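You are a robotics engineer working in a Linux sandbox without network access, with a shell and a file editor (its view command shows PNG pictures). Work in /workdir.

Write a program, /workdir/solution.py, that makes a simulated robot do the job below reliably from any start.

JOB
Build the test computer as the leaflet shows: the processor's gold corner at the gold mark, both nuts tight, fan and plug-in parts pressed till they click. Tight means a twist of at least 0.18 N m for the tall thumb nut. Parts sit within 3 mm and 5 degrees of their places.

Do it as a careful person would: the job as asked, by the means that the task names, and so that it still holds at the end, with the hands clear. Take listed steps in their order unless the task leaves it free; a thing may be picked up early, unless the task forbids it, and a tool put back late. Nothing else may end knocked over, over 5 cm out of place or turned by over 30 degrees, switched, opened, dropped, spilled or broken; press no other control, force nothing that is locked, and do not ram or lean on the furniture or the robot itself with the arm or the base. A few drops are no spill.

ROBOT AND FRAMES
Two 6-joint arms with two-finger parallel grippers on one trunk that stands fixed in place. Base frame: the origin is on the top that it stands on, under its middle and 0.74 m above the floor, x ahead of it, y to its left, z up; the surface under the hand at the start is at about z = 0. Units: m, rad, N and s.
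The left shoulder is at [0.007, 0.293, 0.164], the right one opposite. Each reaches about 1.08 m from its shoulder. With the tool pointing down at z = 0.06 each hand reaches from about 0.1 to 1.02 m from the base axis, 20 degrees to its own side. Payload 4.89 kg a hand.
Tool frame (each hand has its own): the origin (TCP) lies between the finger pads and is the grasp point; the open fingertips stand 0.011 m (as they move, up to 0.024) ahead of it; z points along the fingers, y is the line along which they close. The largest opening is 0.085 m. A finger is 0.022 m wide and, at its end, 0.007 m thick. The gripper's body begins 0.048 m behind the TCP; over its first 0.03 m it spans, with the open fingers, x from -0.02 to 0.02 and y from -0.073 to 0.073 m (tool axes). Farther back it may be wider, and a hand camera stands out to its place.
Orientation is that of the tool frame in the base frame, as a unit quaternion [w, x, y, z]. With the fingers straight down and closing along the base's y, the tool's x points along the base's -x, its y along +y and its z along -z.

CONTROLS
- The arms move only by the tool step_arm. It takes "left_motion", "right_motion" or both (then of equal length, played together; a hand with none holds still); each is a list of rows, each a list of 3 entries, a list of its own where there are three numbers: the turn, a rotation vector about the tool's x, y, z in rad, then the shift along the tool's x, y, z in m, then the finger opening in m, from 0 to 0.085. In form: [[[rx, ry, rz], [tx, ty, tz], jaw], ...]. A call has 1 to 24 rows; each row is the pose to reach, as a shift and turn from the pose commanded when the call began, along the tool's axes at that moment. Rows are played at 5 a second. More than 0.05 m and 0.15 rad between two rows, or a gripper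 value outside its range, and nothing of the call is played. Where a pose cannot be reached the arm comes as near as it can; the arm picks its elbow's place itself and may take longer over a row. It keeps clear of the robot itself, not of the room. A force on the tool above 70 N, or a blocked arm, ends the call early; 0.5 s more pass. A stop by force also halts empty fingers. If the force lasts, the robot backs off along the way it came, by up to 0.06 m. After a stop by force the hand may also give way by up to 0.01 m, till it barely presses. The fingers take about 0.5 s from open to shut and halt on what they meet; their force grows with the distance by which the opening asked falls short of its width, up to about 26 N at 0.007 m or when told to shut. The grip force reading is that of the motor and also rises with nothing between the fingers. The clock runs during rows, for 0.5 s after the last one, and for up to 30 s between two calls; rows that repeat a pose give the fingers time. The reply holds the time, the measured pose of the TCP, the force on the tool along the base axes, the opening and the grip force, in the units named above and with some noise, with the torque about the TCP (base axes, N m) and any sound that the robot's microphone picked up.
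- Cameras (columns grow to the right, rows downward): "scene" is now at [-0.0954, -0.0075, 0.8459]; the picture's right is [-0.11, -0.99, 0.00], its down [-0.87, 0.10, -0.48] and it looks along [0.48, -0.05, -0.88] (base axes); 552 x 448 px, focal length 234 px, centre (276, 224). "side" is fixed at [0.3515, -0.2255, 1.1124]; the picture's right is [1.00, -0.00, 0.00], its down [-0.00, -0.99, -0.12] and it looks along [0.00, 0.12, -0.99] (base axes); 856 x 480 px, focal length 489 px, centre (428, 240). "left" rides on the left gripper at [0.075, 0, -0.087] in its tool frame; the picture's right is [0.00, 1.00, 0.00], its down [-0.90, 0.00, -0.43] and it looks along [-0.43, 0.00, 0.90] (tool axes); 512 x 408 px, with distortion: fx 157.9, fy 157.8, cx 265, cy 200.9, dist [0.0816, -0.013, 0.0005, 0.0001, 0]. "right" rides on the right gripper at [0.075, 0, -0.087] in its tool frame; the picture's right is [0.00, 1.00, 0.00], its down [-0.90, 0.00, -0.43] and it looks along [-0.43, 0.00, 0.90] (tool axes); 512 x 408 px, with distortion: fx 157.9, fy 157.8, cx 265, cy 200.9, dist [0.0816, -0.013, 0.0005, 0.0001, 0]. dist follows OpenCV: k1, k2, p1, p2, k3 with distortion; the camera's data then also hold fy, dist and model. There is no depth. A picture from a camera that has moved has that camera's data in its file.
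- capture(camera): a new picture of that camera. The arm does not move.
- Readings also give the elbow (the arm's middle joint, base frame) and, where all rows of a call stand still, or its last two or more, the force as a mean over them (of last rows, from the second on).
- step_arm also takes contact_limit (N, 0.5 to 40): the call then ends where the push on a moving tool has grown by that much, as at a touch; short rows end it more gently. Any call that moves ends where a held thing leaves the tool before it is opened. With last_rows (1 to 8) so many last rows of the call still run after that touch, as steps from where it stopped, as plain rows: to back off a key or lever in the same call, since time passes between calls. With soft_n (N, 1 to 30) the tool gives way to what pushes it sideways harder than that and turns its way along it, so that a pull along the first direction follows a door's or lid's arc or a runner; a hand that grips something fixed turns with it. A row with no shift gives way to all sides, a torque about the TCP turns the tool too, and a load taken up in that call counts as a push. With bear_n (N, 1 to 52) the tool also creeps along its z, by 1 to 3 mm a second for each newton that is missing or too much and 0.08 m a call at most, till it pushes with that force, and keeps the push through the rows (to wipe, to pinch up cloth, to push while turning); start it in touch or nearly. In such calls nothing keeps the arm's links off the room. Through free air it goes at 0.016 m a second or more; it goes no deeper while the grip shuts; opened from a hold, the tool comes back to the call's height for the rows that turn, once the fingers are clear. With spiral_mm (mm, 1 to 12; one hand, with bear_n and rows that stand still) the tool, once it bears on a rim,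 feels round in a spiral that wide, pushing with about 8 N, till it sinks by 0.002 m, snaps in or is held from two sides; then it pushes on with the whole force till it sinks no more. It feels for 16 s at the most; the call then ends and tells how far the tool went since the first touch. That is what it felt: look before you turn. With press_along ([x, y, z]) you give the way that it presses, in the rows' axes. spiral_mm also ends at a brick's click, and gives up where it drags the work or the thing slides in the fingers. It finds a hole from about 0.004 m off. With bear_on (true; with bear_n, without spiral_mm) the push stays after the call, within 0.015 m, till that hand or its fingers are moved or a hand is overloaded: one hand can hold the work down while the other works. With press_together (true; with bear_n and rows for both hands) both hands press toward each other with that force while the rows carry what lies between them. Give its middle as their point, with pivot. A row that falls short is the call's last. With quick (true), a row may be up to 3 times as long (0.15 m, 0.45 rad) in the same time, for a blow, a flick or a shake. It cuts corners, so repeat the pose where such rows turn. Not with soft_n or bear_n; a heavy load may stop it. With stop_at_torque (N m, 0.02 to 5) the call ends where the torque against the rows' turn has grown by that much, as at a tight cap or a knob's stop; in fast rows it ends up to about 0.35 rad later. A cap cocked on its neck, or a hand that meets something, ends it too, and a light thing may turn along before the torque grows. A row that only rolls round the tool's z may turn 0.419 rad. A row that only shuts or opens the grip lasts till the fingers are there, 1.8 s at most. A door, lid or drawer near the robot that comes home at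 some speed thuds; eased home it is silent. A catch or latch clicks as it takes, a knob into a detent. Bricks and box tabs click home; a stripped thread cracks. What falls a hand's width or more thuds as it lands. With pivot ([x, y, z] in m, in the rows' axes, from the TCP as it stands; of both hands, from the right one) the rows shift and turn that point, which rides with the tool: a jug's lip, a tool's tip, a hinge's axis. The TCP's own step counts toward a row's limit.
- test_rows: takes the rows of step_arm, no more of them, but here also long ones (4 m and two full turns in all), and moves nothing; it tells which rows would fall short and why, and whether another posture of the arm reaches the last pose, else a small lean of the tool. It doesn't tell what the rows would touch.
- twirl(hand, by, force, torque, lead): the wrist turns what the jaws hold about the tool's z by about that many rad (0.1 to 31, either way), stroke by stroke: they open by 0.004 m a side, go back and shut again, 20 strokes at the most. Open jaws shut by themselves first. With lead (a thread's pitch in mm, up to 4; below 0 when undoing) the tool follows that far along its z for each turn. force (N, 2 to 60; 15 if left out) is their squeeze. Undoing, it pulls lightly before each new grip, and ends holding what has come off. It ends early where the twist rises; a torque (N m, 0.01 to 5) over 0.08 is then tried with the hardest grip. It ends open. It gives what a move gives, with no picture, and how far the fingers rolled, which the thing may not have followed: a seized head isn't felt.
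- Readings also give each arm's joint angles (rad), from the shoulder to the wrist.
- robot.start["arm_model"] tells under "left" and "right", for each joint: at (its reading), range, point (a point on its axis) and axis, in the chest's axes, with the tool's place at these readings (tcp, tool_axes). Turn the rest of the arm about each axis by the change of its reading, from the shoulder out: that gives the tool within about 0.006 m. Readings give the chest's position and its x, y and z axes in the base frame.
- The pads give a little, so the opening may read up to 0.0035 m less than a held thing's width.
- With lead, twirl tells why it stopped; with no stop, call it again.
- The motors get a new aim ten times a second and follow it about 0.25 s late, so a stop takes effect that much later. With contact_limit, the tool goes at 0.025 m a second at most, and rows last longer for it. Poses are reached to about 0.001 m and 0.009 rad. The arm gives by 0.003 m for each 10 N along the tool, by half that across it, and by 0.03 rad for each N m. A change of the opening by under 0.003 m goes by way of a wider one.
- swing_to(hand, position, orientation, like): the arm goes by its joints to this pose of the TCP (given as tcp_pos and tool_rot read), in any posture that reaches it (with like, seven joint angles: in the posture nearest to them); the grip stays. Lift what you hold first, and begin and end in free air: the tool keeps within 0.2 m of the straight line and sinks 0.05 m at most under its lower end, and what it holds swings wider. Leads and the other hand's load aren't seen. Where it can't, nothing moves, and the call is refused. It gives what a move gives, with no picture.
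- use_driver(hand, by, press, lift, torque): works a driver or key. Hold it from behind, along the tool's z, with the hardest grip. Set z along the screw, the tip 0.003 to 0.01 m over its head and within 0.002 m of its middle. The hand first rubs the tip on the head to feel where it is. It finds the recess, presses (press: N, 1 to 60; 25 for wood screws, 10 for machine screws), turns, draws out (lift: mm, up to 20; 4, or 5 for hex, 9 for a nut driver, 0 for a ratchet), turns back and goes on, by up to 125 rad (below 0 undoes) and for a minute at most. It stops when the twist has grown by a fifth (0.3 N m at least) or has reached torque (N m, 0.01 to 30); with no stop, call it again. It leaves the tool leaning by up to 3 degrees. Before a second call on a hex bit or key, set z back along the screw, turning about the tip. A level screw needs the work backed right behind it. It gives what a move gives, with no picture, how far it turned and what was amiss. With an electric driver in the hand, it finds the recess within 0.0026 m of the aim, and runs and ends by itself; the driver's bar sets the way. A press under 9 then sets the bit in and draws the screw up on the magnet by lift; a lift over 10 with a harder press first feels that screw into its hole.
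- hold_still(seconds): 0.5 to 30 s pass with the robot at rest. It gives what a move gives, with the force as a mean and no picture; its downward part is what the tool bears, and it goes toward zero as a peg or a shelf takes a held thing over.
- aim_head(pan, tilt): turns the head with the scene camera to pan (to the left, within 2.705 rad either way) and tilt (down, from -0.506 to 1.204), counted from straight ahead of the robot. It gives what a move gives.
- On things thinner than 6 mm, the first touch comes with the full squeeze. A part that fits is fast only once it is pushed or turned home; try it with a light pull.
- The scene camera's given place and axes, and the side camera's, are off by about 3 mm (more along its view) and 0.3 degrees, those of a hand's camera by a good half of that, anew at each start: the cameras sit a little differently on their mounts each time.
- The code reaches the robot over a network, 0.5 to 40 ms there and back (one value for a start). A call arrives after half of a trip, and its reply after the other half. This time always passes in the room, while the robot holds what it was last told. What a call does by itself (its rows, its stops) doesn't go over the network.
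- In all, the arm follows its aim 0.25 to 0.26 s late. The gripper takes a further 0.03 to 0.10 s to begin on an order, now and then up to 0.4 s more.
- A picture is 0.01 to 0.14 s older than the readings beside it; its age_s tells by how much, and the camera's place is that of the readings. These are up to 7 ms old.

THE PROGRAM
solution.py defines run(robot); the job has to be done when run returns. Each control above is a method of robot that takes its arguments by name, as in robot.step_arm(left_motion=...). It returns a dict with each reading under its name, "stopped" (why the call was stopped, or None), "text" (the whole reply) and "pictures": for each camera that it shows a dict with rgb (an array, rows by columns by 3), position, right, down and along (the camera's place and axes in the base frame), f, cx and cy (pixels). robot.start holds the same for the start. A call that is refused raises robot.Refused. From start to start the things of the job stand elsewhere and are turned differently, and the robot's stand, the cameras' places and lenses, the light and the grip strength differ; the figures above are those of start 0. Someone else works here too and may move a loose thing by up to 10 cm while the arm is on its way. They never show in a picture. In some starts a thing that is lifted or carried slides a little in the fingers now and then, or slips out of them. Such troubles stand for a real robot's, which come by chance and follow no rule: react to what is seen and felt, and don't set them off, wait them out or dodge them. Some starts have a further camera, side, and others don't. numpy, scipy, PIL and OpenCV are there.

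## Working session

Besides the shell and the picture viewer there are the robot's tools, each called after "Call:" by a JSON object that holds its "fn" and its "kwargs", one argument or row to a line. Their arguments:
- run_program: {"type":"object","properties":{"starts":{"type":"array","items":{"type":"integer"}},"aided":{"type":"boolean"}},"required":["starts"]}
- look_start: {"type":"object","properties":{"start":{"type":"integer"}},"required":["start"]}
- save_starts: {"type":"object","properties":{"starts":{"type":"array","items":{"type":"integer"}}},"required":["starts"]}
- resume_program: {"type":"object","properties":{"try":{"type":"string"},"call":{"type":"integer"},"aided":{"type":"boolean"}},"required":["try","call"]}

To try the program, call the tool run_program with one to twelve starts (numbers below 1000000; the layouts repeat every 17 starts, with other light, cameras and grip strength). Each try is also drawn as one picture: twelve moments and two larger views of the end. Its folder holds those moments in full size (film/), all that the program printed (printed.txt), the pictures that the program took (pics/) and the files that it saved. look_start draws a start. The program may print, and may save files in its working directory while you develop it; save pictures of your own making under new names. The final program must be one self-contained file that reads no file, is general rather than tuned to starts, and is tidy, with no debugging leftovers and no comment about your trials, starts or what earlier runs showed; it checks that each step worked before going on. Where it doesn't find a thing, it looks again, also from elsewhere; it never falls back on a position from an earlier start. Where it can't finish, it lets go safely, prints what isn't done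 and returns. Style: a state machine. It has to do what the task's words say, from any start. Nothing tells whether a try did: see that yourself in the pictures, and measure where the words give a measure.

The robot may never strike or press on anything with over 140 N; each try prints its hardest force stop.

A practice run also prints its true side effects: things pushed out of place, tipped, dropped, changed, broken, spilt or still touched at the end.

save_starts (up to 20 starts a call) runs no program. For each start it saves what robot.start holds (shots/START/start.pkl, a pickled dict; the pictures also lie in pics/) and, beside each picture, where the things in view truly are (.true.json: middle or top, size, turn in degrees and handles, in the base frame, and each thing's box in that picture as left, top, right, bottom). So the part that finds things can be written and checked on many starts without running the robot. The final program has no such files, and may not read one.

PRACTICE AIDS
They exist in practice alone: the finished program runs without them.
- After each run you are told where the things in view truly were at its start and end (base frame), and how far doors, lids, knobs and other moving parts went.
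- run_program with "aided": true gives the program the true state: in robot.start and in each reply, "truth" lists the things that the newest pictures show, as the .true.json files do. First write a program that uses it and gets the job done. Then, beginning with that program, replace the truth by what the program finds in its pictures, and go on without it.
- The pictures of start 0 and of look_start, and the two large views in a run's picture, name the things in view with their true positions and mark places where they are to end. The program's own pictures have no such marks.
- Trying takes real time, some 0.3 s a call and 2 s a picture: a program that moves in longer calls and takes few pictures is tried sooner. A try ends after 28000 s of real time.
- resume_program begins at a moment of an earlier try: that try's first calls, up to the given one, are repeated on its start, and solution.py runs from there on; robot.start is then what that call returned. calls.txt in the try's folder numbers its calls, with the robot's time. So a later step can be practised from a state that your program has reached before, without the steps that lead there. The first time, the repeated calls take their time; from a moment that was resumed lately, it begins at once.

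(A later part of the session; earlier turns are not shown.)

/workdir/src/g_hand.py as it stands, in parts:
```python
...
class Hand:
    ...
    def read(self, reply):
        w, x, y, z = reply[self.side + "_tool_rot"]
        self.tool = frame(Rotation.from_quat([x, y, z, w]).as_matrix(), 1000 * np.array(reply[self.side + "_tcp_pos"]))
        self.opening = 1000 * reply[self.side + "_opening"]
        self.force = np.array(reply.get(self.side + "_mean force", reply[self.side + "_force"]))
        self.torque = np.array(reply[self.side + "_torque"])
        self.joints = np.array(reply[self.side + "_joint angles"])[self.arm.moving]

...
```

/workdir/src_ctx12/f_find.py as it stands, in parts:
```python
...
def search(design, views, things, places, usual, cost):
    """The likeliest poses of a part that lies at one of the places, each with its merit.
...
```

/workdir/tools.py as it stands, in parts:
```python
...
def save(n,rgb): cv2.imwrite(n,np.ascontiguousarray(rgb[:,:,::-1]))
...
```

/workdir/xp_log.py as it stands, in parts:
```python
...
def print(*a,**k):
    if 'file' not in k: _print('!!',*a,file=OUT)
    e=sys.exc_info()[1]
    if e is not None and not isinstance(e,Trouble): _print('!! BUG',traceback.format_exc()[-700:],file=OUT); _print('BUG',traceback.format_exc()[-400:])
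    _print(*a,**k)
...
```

```bash
cd /workdir && cat src/g_hand.py; sed -n 178,186p runs/026_start19/calls.txt | cut -c1-250
```

```text
# ----------------------------------------------------------------------------
# The robot
# ----------------------------------------------------------------------------

STIFFNESS = 3.6  # N for each mm that the arm gives
UNSTICKING = np.array([0.25, 0.25, 0.25, 0.6, 0.6, 0.6])  # degrees by which each joint surely moves
OUT_OF_REACH = "out of reach"
SIGNS = np.array(list(itertools.product((-1, 1), repeat=6)))


class Trouble(Exception):
    """A step has not worked."""


class Arm:
    """The kinematics of one arm."""

    def __init__(self, model, chest):
        self.moving = [k for k, axis in enumerate(model["axis"]) if any(axis)]
        self.rest = np.array(model["at"])[self.moving]
        self.limits = np.array(model["range"])[self.moving]
        self.points = carry(chest, 1000 * np.array(model["point"])[self.moving])
        self.axes = unit(np.array(model["axis"])[self.moving] @ chest[:3, :3].T)
        tool_axes = Rotation.from_matrix(np.array(model["tool_axes"]).T).as_matrix()
        self.tool = chest @ frame(tool_axes, 1000 * np.array(model["tcp"]))

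        foot, shoulder, elbow, wrist, middle, flange = self.points
        across, along = unit(shoulder - foot), self.tool[:3, 2]
        hinge = flange - 100 * along
        # Foot, shoulder, upper arm, elbow, forearm, its end and three wrist housings, each with the last joint that moves it.
        links = [(0, foot - 164 * Z, foot + 70 * Z, 62, across), (0, foot, shoulder + 65 * across, 58, Z),
                 (1, shoulder, elbow + 131 * across, 48, across), (2, elbow - 35 * across, elbow + 195 * across, 55, elbow - wrist),
                 (2, elbow, wrist, 44, across), (2, wrist - 62 * across, wrist + 50 * across, 62, elbow - wrist),
                 (3, wrist, middle, 42, self.axes[4]),
                 (3, middle + 0.55 * (middle - hinge), hinge, 40, across), (4, hinge - 55 * along, flange, 40, self.axes[4])]
        self.link_joints = [link[0] for link in links]
        self.link_boxes = total(beam(start, end, half, half, y_hint=hint) for _, start, end, half, hint in links)

    def motions(self, joints):
        """How the part of the arm beyond each joint has moved from the rest pose."""
        poses = [SAME]
        for angle, point, axis in zip(joints - self.rest, self.points, self.axes):
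            rot = cv2.Rodrigues(angle * axis)[0]
            poses.append(poses[-1] @ frame(rot, point - rot @ point))
        return np.array(poses[1:])

    def forward(self, joints):
        return self.motions(joints)[-1] @ self.tool

    def links(self, joints):
        return self.link_boxes.at(self.motions(joints)[self.link_joints])

    def allows(self, joints):
        inside = (joints > self.limits[:, 0] + 0.08).all() and (joints < self.limits[:, 1] - 0.08).all()
        return inside and 0.4 < joints[2] < 2.69 and 0.4 < joints[4] < np.pi - 0.4

    def solve(self, goal, joints=None):
        """The joints for a pose, near the given ones or in the elbow-up posture; None if it is out of easy reach."""
        afresh = joints is None
        if afresh:
            x, y, _ = goal[:3, 3] - 240 * goal[:3, 2] - self.points[0]
            if np.hypot(x, y) < 150:
                return None
            joints = np.array([self.axes[0, 2] * np.arctan2(y, x) - np.arcsin(134 / np.hypot(x, y)), 0.2, 1.9, 2.1, 1.57, 0])
            joints[5] = (self.axes[5] @ self.tool[:3, 2]) * np.radians(untwist(inverse(self.forward(joints)) @ goal)[5])
        for _ in range(30):
            motions = self.motions(joints)
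            tool = motions[-1] @ self.tool
            error = np.r_[(goal[:3, 3] - tool[:3, 3]) / 300, cv2.Rodrigues(goal[:3, :3] @ tool[:3, :3].T)[0].ravel()]
            if norm(error) < 1e-3:
                if afresh:
                    joints[5] = (joints[5] + np.pi) % (2 * np.pi) - np.pi
                return joints if self.allows(joints) else None
            axes = np.einsum("nij,nj->ni", motions[:, :3, :3], self.axes)
            points = np.einsum("nij,nj->ni", motions[:, :3, :3], self.points) + motions[:, :3, 3]
            slopes = np.c_[np.cross(axes, tool[:3, 3] - points) / 300, axes].T
            step = np.linalg.solve(slopes.T @ slopes + 1e-4 * np.eye(len(joints)), slopes.T @ error)
            joints = joints + step * min(1, 0.5 / abs(step).max())
        return None

    def swing(self, start, end, step=46.0):
        """Rows, as joints, that turn all joints evenly from start to end."""
        probes = [self.forward(start + (end - start) * share) for share in np.linspace(0, 1, 7)]
        distance, angle = np.max([apart(one, two) for one, two in zip(probes, probes[1:])], 0)
        count = int(np.ceil(6 * max(distance / step, angle / 8.2, 0.1)))
        return [start + (end - start) * k / count for k in range(1, count + 1)]

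    def line(self, start, goal):
        """The joints along a straight line from a posture to a pose, or None."""
        path, tool = [start], self.forward(start)
        for pose in straight(tool, goal, 35) if apart(tool, goal)[0] > 8 else []:
            path.append(self.solve(pose, path[-1]))
            if path[-1] is None:
                return None
        return path


class Hand:
    """One arm with its gripper and camera."""

    def __init__(self, rig, side, start):
        self.rig, self.side = rig, side
        self.sign = 1 if side == "left" else -1
        chest = frame(np.array(start["chest axes"]).T, 1000 * np.array(start["chest position"]))
        self.arm = Arm(start["arm_model"][side], chest)
        self.read(start)
        self.aim, self.jaw = self.tool, min(self.opening, WIDE)
        self.mount = MOUNT
        self.white = None     # how the kitting board's grey looks to its camera
        self.camera_biases = []
        self.part = None      # what it holds,
        self.carried = None   # that part's pose in the tool's frame,
        self.grip = None      # and the grip that it took
        self.foot = rod(self.arm.points[0] * (1, 1, 0), self.arm.points[0], 85)
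        self.home = shift(300, 360 * self.sign, 280) @ DOWN
        self.home_joints = self.arm.solve(self.home)
        self.home_body = self.arm.links(self.home_joints) + hand_boxes(WIDE).at(self.home)

    def read(self, reply):
        w, x, y, z = reply[self.side + "_tool_rot"]
        self.tool = frame(Rotation.from_quat([x, y, z, w]).as_matrix(), 1000 * np.array(reply[self.side + "_tcp_pos"]))
        self.opening = 1000 * reply[self.side + "_opening"]
        self.force = np.array(reply.get(self.side + "_mean force", reply[self.side + "_force"]))
        self.torque = np.array(reply[self.side + "_torque"])
        self.joints = np.array(reply[self.side + "_joint angles"])[self.arm.moving]

    @property
    def other(self):
        return self.rig.right if self is self.rig.left else self.rig.left

    @property
    def holding(self):
        return self.part is not None and self.opening > 0.7

    def pinches(self, grip):
        """Whether the opening is what this grip should give."""
        return self.opening > 0.7 and (grip.rough or abs(self.opening - grip.width) < 3.6)

    @property
    def load(self):
        """The pose of the part that it holds."""
        return self.tool @ self.carried

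    def gripper(self, opening=None):
        """The gripper and its load, in the tool's frame."""
        boxes = hand_boxes(round(min(WIDE, self.opening if opening is None else opening), 1))
        return boxes + self.part.design.shape.boxes.at(self.carried) if self.part else boxes

    def body(self):
        return self.arm.links(self.joints) + self.gripper().at(self.tool)

    def rows(self, poses):
        steps = [untwist(inverse(self.aim) @ pose) for pose in poses]
        return [[np.radians(step[3:]).tolist(), (step[:3] / 1000).tolist(), self.jaw / 1000] for step in steps]

    def play(self, poses, **options):
        """Pass through the poses, one a row. Returns why the arm stopped, or None."""
        for first in range(0, len(poses), 24):
            some = poses[first:first + 24]
            reply = self.rig.call("step_arm", **{self.side + "_motion": self.rows(some)}, **options)
            stopped = reply["stopped"] or (OUT_OF_REACH if OUT_OF_REACH in reply["text"] else None)
            if stopped:
                self.aim = nearest_between(self.aim, some[-1], self.tool) if "row's line" in stopped else self.tool
                return stopped
            distance, angle = apart(self.tool, some[-1])
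            self.aim = self.tool if norm(self.force) < 3 and (distance > 3 or angle > 1.5) else some[-1]
        return None

    def move(self, goal, step=45.0, wait=0, **options):
        """Go straight to a pose."""
        return self.play(straight(self.aim, goal, step) + [goal] * wait, **options)

    def offset(self, goal, points):
        """How far the tool's points are, along each axis, from where a pose has them."""
        return abs(carry(self.tool, points) - carry(goal, points)).max(0)

    def settle(self, goal, points, tolerance):
        """Bring the tool's points to where a pose has them.

        The joints stick and can't make very small steps, so each try begins with a step aside.
        """
        if self.move(goal, 8, wait=1):
            raise Trouble(f"the {self.side} hand does not get to its place")
        errors, here = [], self.arm.forward(self.joints)
        steps = [difference(self.arm.forward(self.joints + np.radians(signs * UNSTICKING)), here) for signs in SIGNS]
        steps = sorted((step for step in steps if 0 < step[2] < 6), key=lambda step: norm(step[:2]))[:6]
        for attempt, step in enumerate(2 * steps):
            if (self.offset(goal, points) < np.multiply(tolerance, 1 + attempt / 10)).all():
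                break
            errors.append(difference(self.aim, self.tool))
            aim = nudged(goal, np.sum(errors, 0) / (len(errors) + 2))
            self.play([nudged(aim, step)] * 2 + [aim] * 2)

    def lift(self, height, step=10.0, **options):
        return self.move(raised(self.aim, height), step, **options)

    def advance(self, distance, step=10.0, **options):
        return self.move(self.aim @ shift(0, 0, distance), step, **options)

    def roll(self, angle, **options):
        """Turn about the tool's z by so many radians."""
        count = int(np.ceil(abs(angle) / 0.41))
        return self.play([self.aim @ turn(Z, np.degrees(angle * k / count)) for k in range(1, count + 1)], **options)

    def bear(self, force, sways=(0, 0, 0), **options):
        """Press straight down with a force, which stays after the call; sway sideways by so much, row by row."""
        along = unit(np.cross(self.aim[:3, 1], Z))
        rows = self.rows([shift(*sway * along) @ self.aim for sway in sways])
        reply = self.rig.call("step_arm", **{self.side + "_motion": rows}, bear_n=force, press_along=(-self.aim[2, :3]).tolist(), **options)
        if reply["stopped"]:
            self.aim = self.tool
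        else:
            line = self.tool if options else self.aim
            self.aim = raised(line, self.tool[2, 3] - line[2, 3] - reply[self.side + "_force"][2] / STIFFNESS)

    def draw(self, goal, axes):
        """Creep along some of the base's axes till the tool is level with a pose, however much the arm gives."""
        for _ in range(4):
            rest = (goal - self.tool)[:3, 3] * axes
            if norm(rest) < 0.4 or self.move(shift(*rest) @ self.aim, 1.5, wait=1, contact_limit=5):
                break

    def ease(self):
        """Take the push off."""
        if self.tool[2, 3] - self.aim[2, 3] > 0.7:
            self.lift(self.tool[2, 3] - self.aim[2, 3] - 0.4, 3)

    def set_jaw(self, opening):
        self.jaw = float(np.clip(opening, 0, WIDE))
        self.play([self.aim] * 2)

    def take(self, part, grip, pose):
        """Note that the fingers have shut on a part at a pose; they draw it to their middle."""
        slip = untwist(inverse(self.tool) @ pose @ grip.pose) * (1, 0, 1, 0, 1, 0)
        self.part, self.grip, self.carried = part, grip, twist(slip) @ inverse(grip.pose)

    def present_grip(self):
        return Grip(inverse(self.carried), self.grip.width, self.grip.core, self.grip.bite, taken=True)

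    def let_go(self, opening, distance=45):
        self.set_jaw(opening)
        self.part = None
        self.advance(-distance)

    def look(self):
        picture = self.rig.robot.capture(camera=self.side)["pictures"][self.side]
        # The picture's own pose is the steadier reading, but has a constant offset from the tool's.
        stated = picture_pose(picture) @ inverse(MOUNT)
        self.camera_biases.append(difference(self.tool, stated))
        tool = nudged(stated, np.median(self.camera_biases, 0))
        arms = self.other.arm.links(self.other.joints) + self.arm.links(self.joints)[:4]
        if self.other.part:  # links that are well behind the other hand's load don't hide it
            eye = carry(tool, self.mount[:3, 3])
            arms = arms.near(eye, norm(self.other.load[:3, 3] - eye) + 60)
        return View(picture, self, tool, arms)


def picture_pose(picture):
    axes = np.column_stack([picture["right"], picture["down"], picture["along"]])
    return frame(Rotation.from_matrix(axes).as_matrix(), 1000 * np.asarray(picture["position"]))


def straight(start, goal, step=45.0):
    """Rows along the straight line from start to goal."""
    six = difference(goal, start)
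    count = int(max(1, np.ceil(norm(six[:3]) / step - 1e-6), np.ceil(norm(six[3:]) / 8.2)))
    return [nudged(start, six * k / count) for k in range(1, count + 1)]


def nearest_between(start, end, pose):
    six = difference(end, start)
    return nudged(start, six * np.clip(difference(pose, start)[:3] @ six[:3] / (six[:3] @ six[:3] + 1e-6), 0, 1))


class Rig:
    """The robot with its two hands."""

    def __init__(self, robot):
        self.robot = robot
        self.left, self.right = self.hands = [Hand(self, side, robot.start) for side in ("left", "right")]
        self.heard = ""

    def call(self, control, **arguments):
        reply = getattr(self.robot, control)(**arguments)
        for hand in self.hands:
            hand.read(reply)
        self.heard += str(reply.get("heard") or "")
        return reply
178 302.8 s capture
179 310.9 s step_arm
180 313.4 s step_arm
181 314.1 s step_arm
182 315.6 s step_arm
183 317.1 s step_arm
184 318.6 s step_arm
185 321.7 s step_arm
186 321.7 s capture
```

```bash
cd /workdir && cat src/d_models.py src/e_parts.py
```

```text
# ----------------------------------------------------------------------------
# The kit. Fixed things are given in the frame of the mainboard: its middle on the table, with the base's axes.
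# ----------------------------------------------------------------------------

CORNERS = list(itertools.product((-1, 1), repeat=2))
MEMORY_ROWS = (-58, -78, -98, -118)
STUDS = ((35, 75), (35, -19))


def around(middle, size):
    return middle - size / 2, middle + size / 2


def socket(shape, x, y, outer, mouth, top, colour):
    shape.box(around(x, outer[0]), around(y, outer[1]), (20, top), colour)
    shape.outline(around(x, mouth[0]), around(y, mouth[1]), [top])


def mainboard_shape():
    shape = Shape(step=3.0, face_step=10.0).box((-85, 85), (-125, 125), (18, 20), GREEN, weight=0.3)
    for row, colour in zip(MEMORY_ROWS, (RED, BLUE, RED, BLUE)):
        socket(shape, 2, row, (132, 8.15), (128.6, 3.8), 27, colour)
        for end in (-67.8, 71.8):
            shape.box(around(end, 4.4), around(row, 5.9), (20, 33.7))
    socket(shape, -30, 45, (9, 48), (4.5, 43), 30, DARK)
    socket(shape, -71, 35, (25, 92), (21.4, 88.4), 29, None)
    socket(shape, 26.7, 115.8, (77.4, 19.4), (72, 14.1), 46, DARK)
    shape.box(around(-61, 14), around(-33, 16), (20, 29))
    for y in (-29, -37):
        shape.outline(around(-61, 4.7), around(y, 4.7), [29])
    shape.box(around(35, 36.6), around(28, 36.6), (20, 26), GREY)
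    for i, j in CORNERS:
        shape.box(sorted((35 + 19.5 * i, 35 + 23.25 * i)), sorted((28 + 11.75 * j, 28 + 23.25 * j)), (20, 33.7), weight=0.5)
        shape.box(sorted((35 + 11.75 * i, 35 + 23.25 * i)), sorted((28 + 19.5 * j, 28 + 23.25 * j)), (20, 33.7), weight=0.5)
    for x, y in STUDS:
        shape.cylinder(x, y, 5.5, (20, 39)).cylinder(x, y, 2.9, (39, 55.5))
    shape.box(around(-18, 22), around(-28, 22), (20, 21.6), DARK)
    shape.box(around(-55, 14), around(105, 14), (20, 21.6), DARK)
    return shape


def kit_shape():
    """The kitting board with its holders."""
    shape = Shape(step=4.0, face_step=20.0).box(around(45, 300), around(0, 760), (0, 8), GREY, weight=0.5)
    shape.box((-90, 90), (-130, 130), (8, 18), weight=0)
    for i, j in CORNERS:
        shape.box(sorted((91 * i, 97 * i)), sorted((105 * j, 137 * j)), (8, 22), weight=0)
        shape.box(sorted((65 * i, 97 * i)), sorted((131 * j, 137 * j)), (8, 22), weight=0)
    holders = [(10, 225, 39.5, 39.5, 17.6), (10, 340, 31.6, 31.6, 17.5), (-65, 330, 15.7, 23.6, 19), (120, 325, 84, 26.6, 28),
               (105, -215, 17, 96.5, 30), (140, -320, 24, 59, 12.3)] + [(-15, -190 - 40 * k, 145.5, 18, 22) for k in range(4)]
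    for x, y, length, width, top in holders:
        shape.box(around(x, length), around(y, width), (8, top))
    for y in (190, 260):
        shape.box(around(-65, 26), around(y, 26), (8, 18), weight=0)
    for y in (190, 250):
        shape.cylinder(85, y, 2.8, (8, 26.6))
    return shape


LEAN = turn(Y, 27)


def leaflet_shape():
    """The leaflet, which leans back on a strut; the origin is the middle of its foot."""
    shape = Shape(step=6.0, face_step=25.0).box((0, 2), around(0, 420), (0, 297), GREY)
    return shape


BENCH = (block((-378, 462), (-600, 600), (-50, 0)) + block((464, 600), (-900, 1500), (0, 1500))
         + block((-900, 600), (-750, -615), (0, 1500)) + block((-200, 462), (640, 1500), (0, 280)))
MAST = (rod((0, 0, 0), (0, 0, 60), 55) + block((-90, 78), (-28, 28), (60, 105)) + beam((-70, 0, 100), (-95, 0, 800), 25, 25))


GOLD_CORNER = np.array([(-13, 13, 4.8), (-13, 10, 4.8), (-10, 13, 4.8)])


def processor_shape():
    shape = Shape(1.5, 1.5).box(around(0, 37.8), around(0, 37.8), (0, 1.6), GREEN)
    return shape.box(around(0, 30.8), around(0, 30.8), (1.6, 4.8), GREY)


def copper_shape():
    return Shape().box(around(0, 37.4), around(0, 37.4), (0, 8), COPPER)


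def cooler_shape():
    shape = Shape(2.0, 5.0).box(around(0, 50), around(0, 50), (0, 30.2), METAL, weight=0.7).hatch((-22, 22), (-22, 22), 30.2)
    for side in (-1, 1):
        shape.box(around(0, 21.7), sorted((25 * side, 56.8 * side)), (0, 5), METAL)
        shape.ring(0, 47 * side, 5, 3.8, weight=3).ring(0, 47 * side, 0, 3.8, -1, weight=3)
    for i, j in CORNERS:
        shape.cylinder(20 * i, 20 * j, 1.5, (30, 37.3), weight=1.5)
    return shape


def nut_shape():
    shape = Shape(1.5, 1.5).cylinder(0, 0, 12.4, (27.6, 38), GREY).cylinder(0, 0, 5.8, (0, 27.6), GREY)
    return shape.ring(0, 0, 38, 3.5, weight=2).paint((-2, 2), (-2, 2), (37, 39), DARK, 8)


def fan_shape():
    shape = Shape().box(around(0, 49.8), around(0, 49.8), (0, 15), DARK).ring(0, 0, 15, 23, weight=0.3)
    return shape.ring(0, 0, 15, 8.05).paint((-6, 6), (-6, 6), (14.9, 16), GREY, 3)


def memory_shape(colour):
    shape = Shape(3.0, 4.0).box(around(0, 125.7), around(0, 5.8), (5.8, 33.2), colour)
    shape.box(around(0, 132.6), around(0, 1.3), (5, 31.4), weight=0.5).box(around(0, 125), around(0, 1.3), (-0.4, 5), GOLD, weight=0.5)
    shape.outline((-25, 25), [-2.9], (12, 27), -Y).paint((-25, 25), (-3, -2.8), (12, 27), GREY)
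    return shape.lettering((-30, 30), [-2.9], (16, 25), -Y)


def card_shape():
    shape = Shape().box(around(0, 1.6), around(0, 80), (8, 53), GREEN).box(around(0, 1.6), around(0, 40), (0, 8), GOLD)
    return shape.box((-7.8, 4), (-18, 6), (32, 52), DARK).box((-12.4, -0.8), (20, 40), (34, 50), GREY)


def pins_shape():
    return Shape(1.2, 2.0).cylinder(0, 3.9, 0.9, (0, 7.6), DARK).cylinder(0, -3.9, 0.9, (0, 7.6), DARK)


def buzzer_shape():
    shape = Shape(1.2, 2.0).cylinder(0, 0, 8.2, (7.6, 22.4), DARK)
    return shape.cylinder(0, 3.9, 0.9, (0, 7.6)).cylinder(0, -3.9, 0.9, (0, 7.6))


def battery_shape():
    return Shape(2.5, 4.0).box(around(0, 17.2), around(0, 83.7), (0.8, 20.2), CYAN).lettering((-2.25, 2.25), (-21, 21), [20.5], Z)


def disk_shape():
    shape = Shape(3.0, 6.0).box(around(0, 69), around(0, 11.8), (0.5, 99.3), GREY)
    return shape.lettering((-20, 16), [-5.9], (67, 88), -Y).lettering((-16, 20), [5.9], (67, 88), Y)


# ----------------------------------------------------------------------------
# The parts, and the ways to hold them
# ----------------------------------------------------------------------------

def flat_holds(xs, ys, zs, across="xy"):
    """Places to pinch a box; the jaws close along each hold's y."""
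    whole = block(xs, ys, zs)
    ways = {"x": turn(Z, 90), "y": SAME, "z": turn(X, 90)}
    return total(Boxes(whole.poses @ ways[axis], abs(whole.halves @ ways[axis][:3, :3])) for axis in across)


def round_holds(radius, zs):
    return total(block((-1, 1), (-radius, radius), zs).at(turn(Z, angle)) for angle in range(0, 180, 15))


class Grip:
    """The tool's pose in the part's frame; the width, middle and depth of what it pinches; a cost for weak or lopsided holds."""

    def __init__(self, pose, width, core, bite=0.0, cost=0.0, taken=False, rough=False):
        self.pose, self.width, self.core, self.bite, self.cost = pose, width, core, bite, cost
        self.rough = rough  # not on two flat faces: the part may turn as the fingers shut
        self.taken = taken  # a hand has this grip already, so less room will do


def grips_on(pose, half, middle):
    section = np.array([(x, 0, z) for x in spread(-half[0], half[0], 1) for z in spread(-half[2], half[2], 1)])
    width = round(2 * half[1], 1)
    for square, slant in itertools.product((0, 90, 180, 270), (0, -20, 20, 45)):
        facing = pose @ turn(Y, square + slant)
        points = carry(turn(Y, -square - slant), section)
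        side = points[:, 0].max()
        offsets = list(np.linspace(10 - side, side - 10, 1 + 2 * min(3, int((side - 10) / 5)))) if side > 15 else [0]
        for offset in offsets + ([-side - 5, side + 5] if 4 < side < 15 else []):
            strip = points[abs(points[:, 0] - offset) < 11]
            entry = strip[:, 2].min() - 0.5
            for depth in (2.5, 4, 6, 8.5, 12, 17, 24):
                touched = strip[strip[:, 2] < entry + depth]
                breadth, _, bite = np.ptp(touched, axis=0) + 1
                if depth < bite + 4.5:
                    lever = carry(inverse(facing), middle) - touched.mean(0)
                    cost = (0.12 * abs(slant) + 0.12 * abs(lever[0]) + 0.04 * abs(lever[2]) + 20 / depth + 4 / bite
                            + 15 / np.hypot(breadth, bite) + 0.15 * (depth - bite))
                    tool = facing @ shift(offset, 0, entry + depth - tip_depth(width))
                    yield from (Grip(tool @ turn(Z, flip), width, pose[:3, 3], bite, cost) for flip in (0, 180))


def corner_grips(width, depth, cost):
    """Slanted grips on a square plate with only the corners of the fingers, which reach down to the given depth."""
    tool = shift(0, 0, depth) @ DOWN @ turn(Y, 45) @ shift(11, 0, -tip_depth(width))
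    return [Grip(turn(Z, yaw) @ tool, width, np.array([0, 0, depth + 2.3]), cost=cost) for yaw in (0, 90, 180, 270)]


LAID, CLICKED, SCREWED = range(3)


class Design:
    """A kind of part.

    holds: where it may be pinched; turns: under how many turns about its upright it is the same;
    rests: how it may lie, the likeliest first; fastening: what keeps it in its seat;
    lead: how far above its seat it may first touch; entered: below which height it is past the rim;
    leeway: how far its top may be beside its place; rolls: whether it is round about its upright;
    leans: whether it can lean along x and y in its socket; guises: turns about its middle that hardly change its looks;
    special: further grips.
    """

    def __init__(self, shape, holds, turns, rests, fastening, lead, entered, leeway=3.5, rolls=False, leans=(0, 0), guises=(), special=()):
        self.shape, self.holds, self.rests, self.fastening = shape, holds, rests, fastening
        self.lead, self.entered, self.leeway, self.rolls, self.special = lead, entered, leeway, rolls, list(special)
        self.turns = [turn(Z, 360 * k / turns) for k in range(turns)]
        self.middle, self.size = shape.middle, shape.size
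        self.guises = [shift(*self.middle) @ guise @ shift(*-self.middle) for guise in guises]
        body = shape.boxes.poses[0]
        self.flips = [body @ turn(axis, 180) @ inverse(body) for axis in (X, Y)] if len(rests) > 1 and not rolls else []
        self.foot = np.array([(i, j, 0) for i, j in CORNERS]) * 0.35 * self.size
        self.top = (self.middle + self.size / 2) * Z
        self.crown = self.top + self.foot * (not rolls)
        self.leans = np.array([*leans, 0], bool)

    def grips(self):
        every = [grip for pose, half in zip(self.holds.poses, self.holds.halves) for grip in grips_on(pose, half, self.middle)]
        for grip in every:
            if self.fastening == CLICKED and grip.pose[2, 2] < -0.55:
                grip.cost += 0.2 * max(0, norm(carry(grip.pose, tip_depth(grip.width) * Z)[:2]) - 8)
        return sorted(every + self.special, key=lambda grip: grip.cost)

    def leanings(self, poses):
        """For each pose, by how many degrees it is from each of the ways to rest."""
        return np.degrees(np.arccos(np.clip(poses[..., 2, :3] @ np.array(self.rests)[:, 2, :3].T, -1, 1)))

    def from_above(self, width, bite):
        """Upright grips on the middle of its top, turned four ways."""
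        tool = shift(*self.top) @ DOWN @ shift(0, 0, bite - tip_depth(width))
        return [Grip(tool @ turn(Z, yaw), width, self.top - Z) for yaw in (0, 90, 180, 270)]


UPRIGHT, UPTURNED = SAME, turn(Y, 180)
ON_EDGE_OR_FLAT = [UPRIGHT, turn(X, 90), turn(X, -90)]
MEMORY_HOLDS = flat_holds(around(0, 126), around(0, 5.8), (7, 33.2), "y") + flat_holds(around(0, 126), around(0, 4), (-0.4, 33.2), "z")
CARD_HOLDS = flat_holds((-8, 4), (-18, 6), (32, 52), "x") + total(flat_holds(around(0, 1.6), ys, (8, 53), "z") for ys in ((25, 40), (-40, -25)))
PROCESSOR_HOLDS = flat_holds(around(0, 37.8), around(0, 37.8), (0, 1.6)) + flat_holds(around(0, 30.8), around(0, 30.8), (1.6, 4.8))
NUT_HEAD = 25.4
STEM_GRIPS = [grip for angle in range(0, 180, 30) for grip in grips_on(shift(0, 0, 11) @ turn(Z, angle), (1, 5.8, 11), 24 * Z)
              if grip.pose[2, 2] > 0.6]

PROCESSOR = Design(processor_shape(), PROCESSOR_HOLDS, 1, [UPRIGHT, UPTURNED], LAID, 9, 1.8,
                   guises=[turn(Z, 90), turn(Z, 180), turn(Z, 270)], special=corner_grips(37.8, -2, 1) + corner_grips(30.8, 2.1, 5))
COPPER_BLOCK = Design(copper_shape(), flat_holds(around(0, 37.4), around(0, 37.4), (5.5, 8)), 4, [UPRIGHT], LAID, 4, 0.9)
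COOLER = Design(cooler_shape(), flat_holds(around(0, 50), around(0, 50), (0, 30)), 2,
                [UPRIGHT, turn(Y, 90), turn(Y, -90), UPTURNED], LAID, 18, 1.8)
NUT = Design(nut_shape(), round_holds(NUT_HEAD / 2, (28, 38)), 12, [UPRIGHT, turn(X, 77), UPTURNED], SCREWED, 11, 7.5,
             rolls=True, special=STEM_GRIPS)
FAN = Design(fan_shape(), flat_holds(around(0, 50), around(0, 50), (0, 15)), 4, [UPRIGHT, UPTURNED], CLICKED, 7, 5.2)
MEMORIES = [Design(memory_shape(colour), MEMORY_HOLDS, 1, ON_EDGE_OR_FLAT + [UPTURNED], CLICKED, 10, 11, 2.8,
                   leans=(0, 1), guises=[turn(Z, 180)]) for colour in (RED, BLUE)]
CARD = Design(card_shape(), CARD_HOLDS, 1, [turn(X, 9) @ turn(Y, -90), turn(Y, 90)], CLICKED, 9, 6.6, 3.8, leans=(1, 0))
BUZZER = Design(buzzer_shape(), round_holds(8.3, (8, 22.4)), 2, [turn(Y, 90), UPTURNED], CLICKED, 8, 4.5, rolls=True, leans=(1, 1),
                guises=[shift(0, 0, 7.6) @ turn(X, 180)])
BATTERY = Design(battery_shape(), flat_holds(around(0, 18), around(0, 85), (0, 21), "xz"), 2, [UPRIGHT, turn(Y, 90), turn(Y, -90)],
                 LAID, 9, 1.8, guises=[turn(Y, 90), turn(Y, -90), turn(Y, 180)])
DISK = Design(disk_shape(), flat_holds(around(0, 70), around(0, 12), (0, 100), "yx"), 1, ON_EDGE_OR_FLAT, CLICKED, 26, 15, 5.5,
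              guises=[turn(X, 180)])


class Part:
    """One part: its seat on the mainboard, its holder if it comes in one, and where it is now (None: not known)."""

    def __init__(self, name, design, seat, holder=None):
        self.name, self.design, self.seat = name, design, shift(*seat)
        self.holder = holder and shift(*holder)
        self.pose = None
        self.origin = None  # where its middle was at first
        self.haunt = None  # where its middle last was for certain
        self.fast = False  # it has clicked, or has been screwed tight
        self.fitted = False
        self.thumbings = 0
        self.decoys = []  # places where something only looked like it, and how much
        self.suspects = Boxes()  # where it may be after all, so that the arms keep away
        self.doubt = 0.0  # grows when it can't be had where it seems to be

    @property
    def boxes(self):
        return self.design.shape.boxes.at(self.pose)

    @property
    def middle(self):
        return carry(self.pose, self.design.middle)

    @property
    def top(self):
        return self.boxes.bounds()[1][:, 2].max()


def parts_list():
    """The parts in the leaflet's order."""
    memory = zip(MEMORIES * 2, MEMORY_ROWS, (-230, -190, -270, -310))
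    return [Part("processor", PROCESSOR, (35, 28, 26), (-65, 190, 18)),
            Part("copper block", COPPER_BLOCK, (35, 28, 31), (-65, 260, 18)),
            Part("cooler", COOLER, (35, 28, 39)),
            *(Part(f"nut {k + 1}", NUT, (x, y, 44)) for k, (x, y) in enumerate(STUDS)),
            Part("fan", FAN, (35, 28, 69)),
            *(Part(f"memory module {k + 1}", design, (2, row, 22), (-15, y, 9)) for k, (design, row, y) in enumerate(memory)),
            Part("network card", CARD, (-30, 45, 22)),
            Part("buzzer", BUZZER, (-61, -32.7, 21)),
            Part("battery", BATTERY, (-71, 35, 20)),
            Part("disk drive", DISK, (27.8, 116.9, 20), (120, 325, 8))]
```

```bash
cd /workdir && ls runs/026_start19/pics | sed -n 1,400p | awk -F_ '$1>183 && $1<204' | grep png; grep -n "def tip_depth" -A8 src/*.py; grep -n "def fingers" -A12 src/*.py; cat xp_log.py | head -90
```

```text
194_right.png
196_right.png
199_right.png
202_right.png
src/b_shape.py:163:def tip_depth(opening):
src/b_shape.py-164-    """How far the fingertips stand ahead of the TCP."""
src/b_shape.py-165-    return np.sqrt(57.5 ** 2 - (37 - (WIDE - opening) / 2) ** 2) - 33
src/b_shape.py-166-
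src/b_shape.py-167-
src/b_shape.py-168-def fingers(opening):
src/b_shape.py-169-    """The pads and their backs."""
src/b_shape.py-170-    tip, half = tip_depth(opening), opening / 2
src/b_shape.py-171-    one = (block((-11, 11), (half, half + 7.2), (tip - 38, tip)) + block((-8, 8), (half + 7, half + 11.6), (tip - 9, tip - 3.3))
src/b_shape.py:168:def fingers(opening):
src/b_shape.py-169-    """The pads and their backs."""
src/b_shape.py-170-    tip, half = tip_depth(opening), opening / 2
src/b_shape.py-171-    one = (block((-11, 11), (half, half + 7.2), (tip - 38, tip)) + block((-8, 8), (half + 7, half + 11.6), (tip - 9, tip - 3.3))
src/b_shape.py-172-           + block((-8, 8), (half + 7, half + 13.1), (tip - 40, tip - 7.3)))
src/b_shape.py-173-    return one + one.at(turn(Z, 180))
src/b_shape.py-174-
src/b_shape.py-175-
src/b_shape.py-176-def fingertips(opening):
src/b_shape.py-177-    return np.array([(11 * i, opening / 2 * j, tip_depth(opening)) for i in (-1, 1) for j in (-1, 1)])
src/b_shape.py-178-
src/b_shape.py-179-
src/b_shape.py-180-def knuckles(opening):


# ======== development logging (not part of the program) ========
import sys,pickle,time,traceback,os
cv2.setNumThreads(1)
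np.set_printoptions(precision=1,suppress=True,linewidth=200)
LOG=[]; TAG=['start']; OUT=open('detail.txt','w',buffering=1); T0=time.time()
def say(*a): print(*a,file=OUT)
STD=('time_s','_tcp_pos','_tool_rot','_force','_torque','_opening','_joint','_elbow','joints allow','hardest press','stops so far','chest ','head pan','mean force')
_call=Rig.call
def call(self,control,**a):
    r=_call(self,control,**a); self.last=r
    h=self.left if ('left_motion' in a or a.get('hand')=='left') else self.right
    extra=[l.replace('the force on the tool changed by as much as was asked; the commanded pose is now the measured one','TOUCH')[:260] for l in r['text'].split('\n') if l and not any(k in l.split(':')[0] for k in STD)]
    self.n=getattr(self,'n',0)+1; j=getattr(self,'job',None); off=''
    if j and h.part and j.put and TAG[0].split()[0] in('insert','push_home','straighten','release'): off=str(difference(h.load,j.seat()))+str(near_truth(r,carry(h.load,h.part.design.middle),0))
    if j and j.bench.board is not None:
        lean={}
        for t in r.get('truth') or []:
            c=carry(inverse(j.bench.board),np.array(t['centre'])*1e3)
            if t['name']=='memory module' and abs(c[0]-2)<4 and c[2]<41.5 and -125<c[1]<-50: lean[int(round((-38-c[1])/20))]=t['tilt']
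        old=self.__dict__.setdefault('lean',{})
        if any(abs(v-old.get(k,0))>=2 for k,v in lean.items()): old.update(lean); say('    LEAN #%d'%self.n,TAG[0],dict(sorted(old.items())))
    if extra or TAG[0].split()[0] in('insert','push_home','screw','release','thumb','hand_over','straighten') or max(abs(h.force))>4:
        say('     #%d'%self.n,h.side[0],'t%.0f'%r['time_s'],off or h.tool[:3,3],'F',h.force,{k:v for k,v in a.items() if k in('bear_n','spiral_mm','soft_n')} or '','o%.1f'%h.opening,extra or '')
    return r
Rig.call=call
_View=View.__init__
def _vinit(self,picture,hand,tool,arms):
    _View(self,picture,hand,tool,arms); rig=hand.rig; rig.n=getattr(rig,'n',0)+1
    b=rig.job.bench
    LOG.append(dict(tag=TAG[0],n=rig.n,side=hand.side,picture={k:v for k,v in picture.items() if k!='truth'},tool=tool,hands={h.side:dict(tool=h.tool,opening=h.opening,joints=h.joints,mount=h.mount,part=h.part and h.part.name,carried=h.carried) for h in rig.hands},
      truth=getattr(rig,'truth',None),bench=dict(kit=b.kit,board=b.board,leaflet=b.leaflet,poses=[p.pose for p in b.parts],fitted=[p.fitted for p in b.parts])))
View.__init__=_vinit
class Spy:
    def __init__(self,robot): self.r=robot
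    def __getattr__(self,k): return getattr(self.r,k)
    def capture(self,**a):
        r=self.r.capture(**a); self.rig.truth=r.get('truth'); return r
def near_truth(rig,middle,full=1,r=15):
    T=[t for t in (rig.get('truth') if isinstance(rig,dict) else getattr(rig,'truth',None)) or [] if norm(np.array(t['centre'])*1e3-middle)<r and 'kitting' not in t['name']]
    return ''.join(' e-t%s y%d t%d'%(middle-np.array(t['centre'])*1e3,t['yaw'],t['tilt']) for t in sorted(T,key=lambda t:norm(np.array(t['centre'])*1e3-middle))[:1])
def wrap(cls,name,after=None,before=None):
    f=getattr(cls,name)
    def g(self,*a,**k):
        s=before and before(self,*a,**k); r=f(self,*a,**k)
        if after: after(self,r,s,*a,**k)
        return r
    g.__name__=name; setattr(cls,name,g)
def desc(w):
    if w is None: return '-'
    g=w.grip; return '%s w%.0f o%.0f c%.1f+%.1f tip%s z%s y%s'%(w.hand.side[0],g.width,w.opening,g.cost,w.cost,carry(g.pose,[0,0,tip_depth(g.width)]).round(0),g.pose[:3,2].round(1),g.pose[:3,1].round(1))
def enter(name):
    def before(self):
        TAG[0]=name+' '+(self.part.name if self.part else ''); say(TAG[0],'#%d t%.0f real%.0f'%(getattr(self.rig,'n',0),getattr(self.rig,'last',{'time_s':0})['time_s'],time.time()-T0))
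    return before
for n_,f_ in list(vars(Job).items()):
    if callable(f_) and n_ not in('__init__','run','begin_afresh','check_hold','press','seat','height','look_with_both','demand','ease','listen','untried') and f_.__code__.co_argcount==1: wrap(Job,n_,before=enter(n_))
wrap(Job,'judge',lambda s,r,_: s.bench.astray(s.part)[0]<15 and say('    astray %.1f %.1f'%s.bench.astray(s.part)))
wrap(Job,'plan',lambda s,r,_: say('   ',desc(s.pick),'->',desc(s.put),'' if s.meeting is None else 'PASS'))
wrap(Cell,'calibrate',lambda s,r,_,*a: say('    cal %.2f'%r,untwist(s.bench.board).round(2).tolist(),[untwist(inverse(MOUNT)@h.mount).round(2).tolist() for h in s.hands]))
wrap(Cell,'take_stock',lambda s,r,_,*a,**k: [say('    stock',p.name,None if p.pose is None else p.middle) for p in s.bench.parts if not p.fitted and p.holder is None])
wrap(Cell,'measure',lambda s,r,_,p,T,V: say('    measure',p.name,'%.2f'%r[0],difference(r[1],T),['%.2f'%likeness(p.design.shape,r[1][None],[v])[0] for v in V],'tilt %.0f'%np.degrees(np.arccos(np.clip(r[1][2,2],-1,1))),near_truth(s.rig,carry(r[1],p.design.middle))))
def _load(s,r,old,h,V,*a):
    say('    load',r,difference(h.carried,old),['%.2f'%likeness(h.part.design.shape,(V[0].tool@h.carried)[None],[v])[0] for v in V],near_truth(s.rig,carry(V[0].tool@h.carried,h.part.design.middle)))
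wrap(Cell,'measure_load',_load,lambda s,h,V,*a:h.carried)
wrap(Cell,'measure_board',lambda s,r,old,V: say('    board',difference(s.bench.board,old).round(2)[[0,1,5]].tolist(),difference(s.bench.board,s.bench.kit).round(2)[[0,1,5]].tolist()),lambda s,V:s.bench.board)
wrap(Cell,'measure_pins',lambda s,r,old,h: say('    pins',r,untwist(inverse(old)@h.carried)[5].round(0),'est yaw %.0f'%np.degrees(np.arctan2(h.load[1,0],h.load[0,0])),near_truth(s.rig,carry(h.load,h.part.design.middle))),lambda s,h:h.carried)
wrap(Cell,'recognise',lambda s,r,_,p,V: say('    cred %.2f doubt %.2f'%(r,p.doubt),p.middle,'tilt %.0f'%np.degrees(np.arccos(np.clip(p.pose[2,2],-1,1))),near_truth(s.rig,p.middle)))
wrap(Cell,'measure_seated',lambda s,r,_,p,V: say('    seated',p.name,'cred %.2f'%r[0],difference(r[1],s.bench.seat_near(p,r[1])),near_truth(s.rig,carry(r[1],p.design.middle))))
wrap(Cell,'guesses',lambda s,r,_,p,V,pl,*a,**k: len(pl)>200 and say('    guesses',p.name,*[carry(T,p.design.middle).round(0) for T in r]))
_print=print
def print(*a,**k):
    if 'file' not in k: _print('!!',*a,file=OUT)
    e=sys.exc_info()[1]
    if e is not None and not isinstance(e,Trouble): _print('!! BUG',traceback.format_exc()[-700:],file=OUT); _print('BUG',traceback.format_exc()[-400:])
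    _print(*a,**k)
def run(robot):
    spy=Spy(robot); job=Job(spy); spy.rig=job.rig; job.rig.job=job
    try: job.run()
    finally:
        pickle.dump(dict(log=LOG,start={k:v for k,v in robot.start.items() if k!='pictures'},mounts={h.side:h.mount for h in job.cell.hands},board=job.bench.board),open('log.pkl','wb'))
```

```bash
cd /workdir && python3 -c "
from PIL import Image
ims=[Image.open(f'runs/026_start19/pics/{n}_right.png') for n in (194,196,199,202)]
W,H=ims[0].size
o=Image.new('RGB',(W*3,int(H*1.5)))
for k,im in enumerate(ims[:2]): o.paste(im.resize((int(W*1.5),int(H*1.5)),Image.LANCZOS),(int(k*W*1.5),0))
o.save('v/a.png')"
```

```text
(no output)
```

View /workdir/v/a.png

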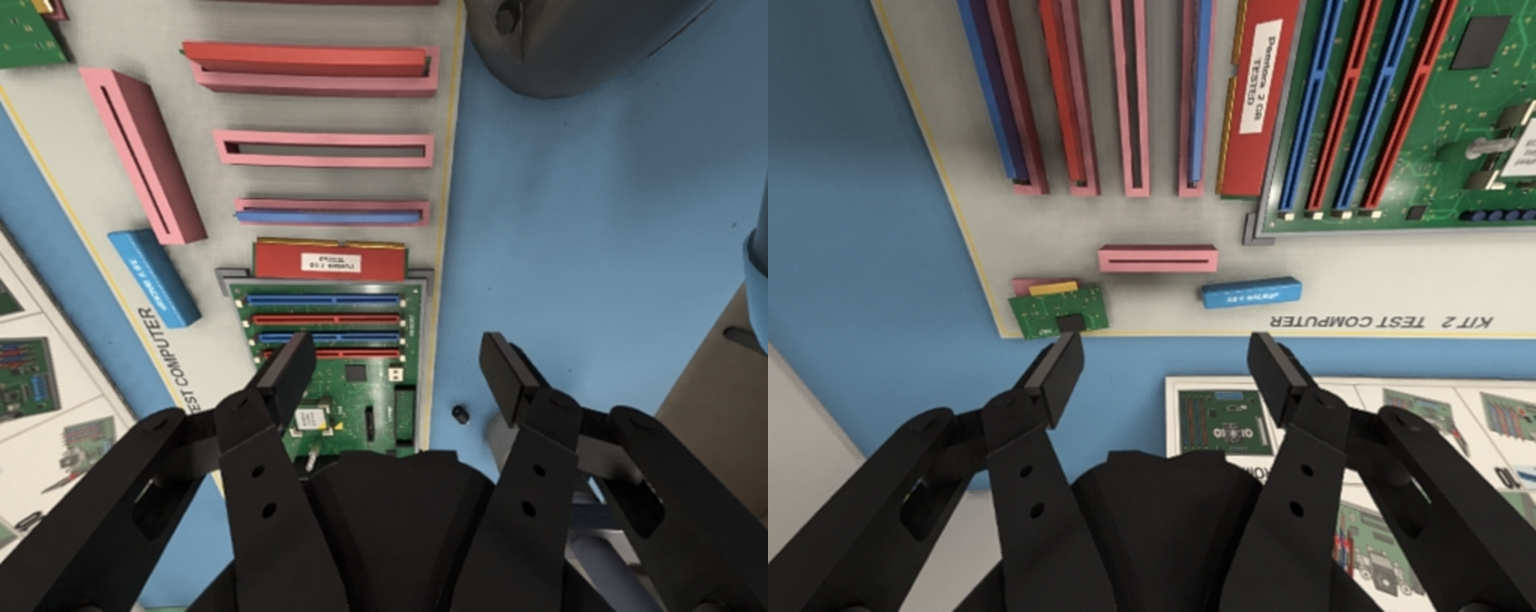

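```bash
cd /workdir && python3 - <<'P'
import re,glob
for f in sorted(glob.glob('runs/02[456]_*/detail.txt')):
    st=''; seen=set()
    for l in open(f):
        if not l.startswith((' ','!')): st=l
        if l.startswith('    cred') and 'memory' in st and re.search(r'tilt (8[5-9]|9[0-5]) ',l) and 'e-t' in l:
            m=re.search(r'\[(.*?)\]',l).group(1).split(); k=tuple(round(float(x)/8) for x in m)
            if k not in seen: seen.add(k); print(f[5:16],l.strip()[:110])
P
sed -n 552,575p runs/026_start34/detail.txt | grep -v "    measure" | cut -c1-260; grep -A3 "^shove" runs/026_start34/detail.txt | grep "#.* F " | cut -c1-100
```

```text
024_start23 cred 0.80 doubt 0.00 [ 325.8 -338.7   15. ] tilt 95  e-t[-0.2 -1.7 -5. ] y-90 t48
024_start23 cred 1.23 doubt 0.00 [ 318.7 -365.7   26.8] tilt 94  e-t[-0.3  6.3  0.8] y-90 t84
024_start33 cred 1.08 doubt 0.00 [ 336.8 -238.    13.3] tilt 90  e-t[-0.2 -0.   0.3] y180 t90
024_start33 cred 0.97 doubt 0.00 [ 329.8 -238.4   11.5] tilt 90  e-t[-6.2 -0.4 -1.5] y-92 t80
024_start33 cred 1.28 doubt 0.00 [ 337.  -233.7   12.1] tilt 90  e-t[-0.   6.3 -0.9] y-96 t82
024_start33 cred 1.02 doubt 0.10 [ 337.  -233.7   11.2] tilt 90  e-t[ 0.   6.3 -1.8] y-96 t82
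024_start33 cred 0.53 doubt 0.00 [ 332.8 -236.1   21.3] tilt 90  e-t[-3.2  3.9 10.3] y-111 t90
024_start33 cred 1.23 doubt 0.00 [ 336.2 -239.7   10.6] tilt 90  e-t[ 0.2  0.3 -0.4] y-111 t90
024_start33 cred 1.11 doubt 0.00 [ 333.  -308.7   26.9] tilt 90  e-t[ 0.   0.3 -0.1] y91 t90
024_start33 cred 1.06 doubt 0.00 [ 285.6 -316.1   26.3] tilt 90  e-t[ 0.6 -0.1 -0.7] y91 t90
024_start33 cred 0.82 doubt 0.00 [ 285.8 -309.5   27. ] tilt 90  e-t[-0.2 -0.5 -0. ] y91 t90
025_start19 cred 1.16 doubt 0.00 [ 213.5 -243.5   11.1] tilt 90  e-t[ 0.5 -0.5  0.1] y-138 t90
025_start19 cred 1.05 doubt 0.15 [ 209.7 -280.9   27.5] tilt 90  e-t[0.7 0.1 0.5] y-88 t90
025_start19 cred 1.00 doubt 0.15 [ 209.1 -301.9   27.1] tilt 90  e-t[0.1 0.1 0.1] y-33 t90
025_start19 cred 1.01 doubt 0.00 [ 205.3 -291.4   25.8] tilt 87  e-t[ 0.3 -0.4 -0.2] y-90 t84
025_start19 cred 1.03 doubt 0.00 [ 194.1 -194.2   35.2] tilt 88  e-t[ 0.1 -0.2  0.2] y20 t90
025_start19 cred 1.10 doubt 0.00 [ 200.7 -328.4   23.4] tilt 95  e-t[-0.3  4.6  3.4] y-90 t48
025_start19 cred 1.04 doubt 0.00 [ 213.4 -368.2   23.6] tilt 93  e-t[0.4 4.8 3.6] y-90 t48
025_start34 cred 1.15 doubt 0.15 [ 307.8 -248.6   11. ] tilt 90  e-t[-0.2  0.4 -0. ] y-113 t90
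025_start34 cred 1.19 doubt 0.00 [ 308.1 -248.7   10.7] tilt 90  e-t[ 0.1  0.3 -0.3] y-113 t90
025_start34 cred 1.08 doubt 0.00 [ 317.1 -299.5   26.8] tilt 90  e-t[ 0.1  0.5 -0.2] y-105 t90
025_start34 cred 0.95 doubt 0.00 [ 318.8 -379.2   25.9] tilt 85  e-t[-0.2  0.8 -0.1] y-90 t85
025_start34 cred 1.02 doubt 0.00 [ 465.5 -469.2   10.9] tilt 91  e-t[-0.5  0.8 -0.1] y-90 t93
026_start19 cred 0.98 doubt 0.00 [ 222.9 -237.5   13.8] tilt 88  e-t[-0.1 -0.5  0.8] y0 t90
026_start34 cred 1.43 doubt 0.00 [ 257.7 -244.    10.8] tilt 90  e-t[-0.3  0.  -0.2] y-155 t90
026_start34 cred 1.16 doubt 0.00 [ 416.  -556.4    2.7] tilt 90  e-t[-0.  -0.4 -0.3] y2 t90
026_start34 cred 1.05 doubt 0.00 [ 406.1 -562.7    2.9] tilt 90  e-t[ 0.1  0.3 -0.1] y5 t90
026_start34 cred 0.96 doubt 0.00 [412.8 349.8   2.8] tilt 90  e-t[-0.2  0.8 -0.2] y-98 t90
shove memory module 2 #567 t1012 real964
     #569 r t1023 [ 397.  -304.6   47.8] F [-0.1  0.4  0.5]  o0.0 ["stopped in row 9 (right hand): the force on the tool changed by as much as was asked; the commanded pose now lies on the row's line, as far along as the tool got"]
inspect memory module 2 #573 t1031 real981
    cred 1.17 doubt 0.00 [ 222.3 -296.4   17.9] tilt 54  e-t[ 0.3  0.6 -1.1] y-81 t52
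    cred 1.06 doubt 0.00 [ 222.1 -296.9   18.4] tilt 54  e-t[ 0.1  0.1 -0.6] y-81 t52
judge memory module 2 #581 t1038 real994
plan memory module 2 #581 t1038 real994
    r w34 o40 c10.8+7.2 tip[-17.   2.  16.] z[-0.3 -0.9  0. ] y[-0. -0. -1.] -> l w6 o9 c9.2+7.8 tip[18.  0. 27.] z[ 0.  0. -1.] y[0. 1. 0.] PASS
approach memory module 2 #581 t1038 real997
grasp memory module 2 #583 t1047 real1002
     #400 r t698 [ 306.  -232.8   46.6] F [-2.1 -3.8  4.6]  o0.1 
     #427 r t754 [ 295.2 -237.2   44.7] F [-1.3 -3.   4.1]  o0.0 
     #569 r t1023 [ 397.  -304.6   47.8] F [-0.1  0.4  0.5]  o0.0 ["stopped in row 9 (right hand): t
     #804 r t1458 [ 432.1 -544.3   29.4] F [0.9 4.2 7.2]  o0.0 
```

```bash
cd /workdir && cat src/[a-z]_*.py > /tmp/final.py && python3 - <<'P'
import ast,re,collections
s=open('/tmp/final.py').read(); t=ast.parse(s)
names=collections.Counter(re.findall(r'[A-Za-z_]\w*',s))
for n in ast.walk(t):
    if isinstance(n,(ast.FunctionDef,ast.ClassDef)) and names[n.name]<2 and not n.name.startswith('__'): print('unused def',n.name)
    if isinstance(n,ast.Assign):
        for x in ast.walk(n.targets[0]):
            if isinstance(x,ast.Name) and isinstance(x.ctx,ast.Store) and names[x.id]<2: print('unused name',x.id,n.lineno)
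            if isinstance(x,ast.Attribute) and isinstance(x.ctx,ast.Store) and names[x.attr]<2: print('unused attr',x.attr,n.lineno)
# unused locals and arguments
for f in ast.walk(t):
    if isinstance(f,ast.FunctionDef):
        st={x.id for x in ast.walk(f) if isinstance(x,ast.Name) and isinstance(x.ctx,ast.Store)}|{a.arg for a in f.args.args}
        ld={x.id for x in ast.walk(f) if isinstance(x,ast.Name) and isinstance(x.ctx,ast.Load)}
        u=st-ld-{'_','self'}
        if u: print(f.name,u)
print(max(len(l) for l in s.split('\n')), sum(len(l)>140 for l in s.split('\n')))
P
head -30 src/a_geometry.py; python3 -m pyflakes /tmp/final.py 2>&1 | head
```

```text
unused name PINK 183
unused name TABLE 183
hands_clear {'design'}
144 5
import functools
import itertools

import cv2
import numpy as np
from scipy import ndimage
from scipy.spatial.transform import Rotation

# ----------------------------------------------------------------------------
# Poses and solids
# ----------------------------------------------------------------------------

X, Y, Z = np.eye(3)
SAME = np.eye(4)


def frame(rot=None, at=(0, 0, 0)):
    pose = np.eye(4)
    if rot is not None:
        pose[:3, :3] = rot
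    pose[:3, 3] = at
    return pose


def shift(x, y, z):
    return frame(None, (x, y, z))


def turn(axis, degrees):
    return frame(cv2.Rodrigues(np.radians(degrees) * np.asarray(axis, float))[0])
python3.13: No module named pyflakes
```

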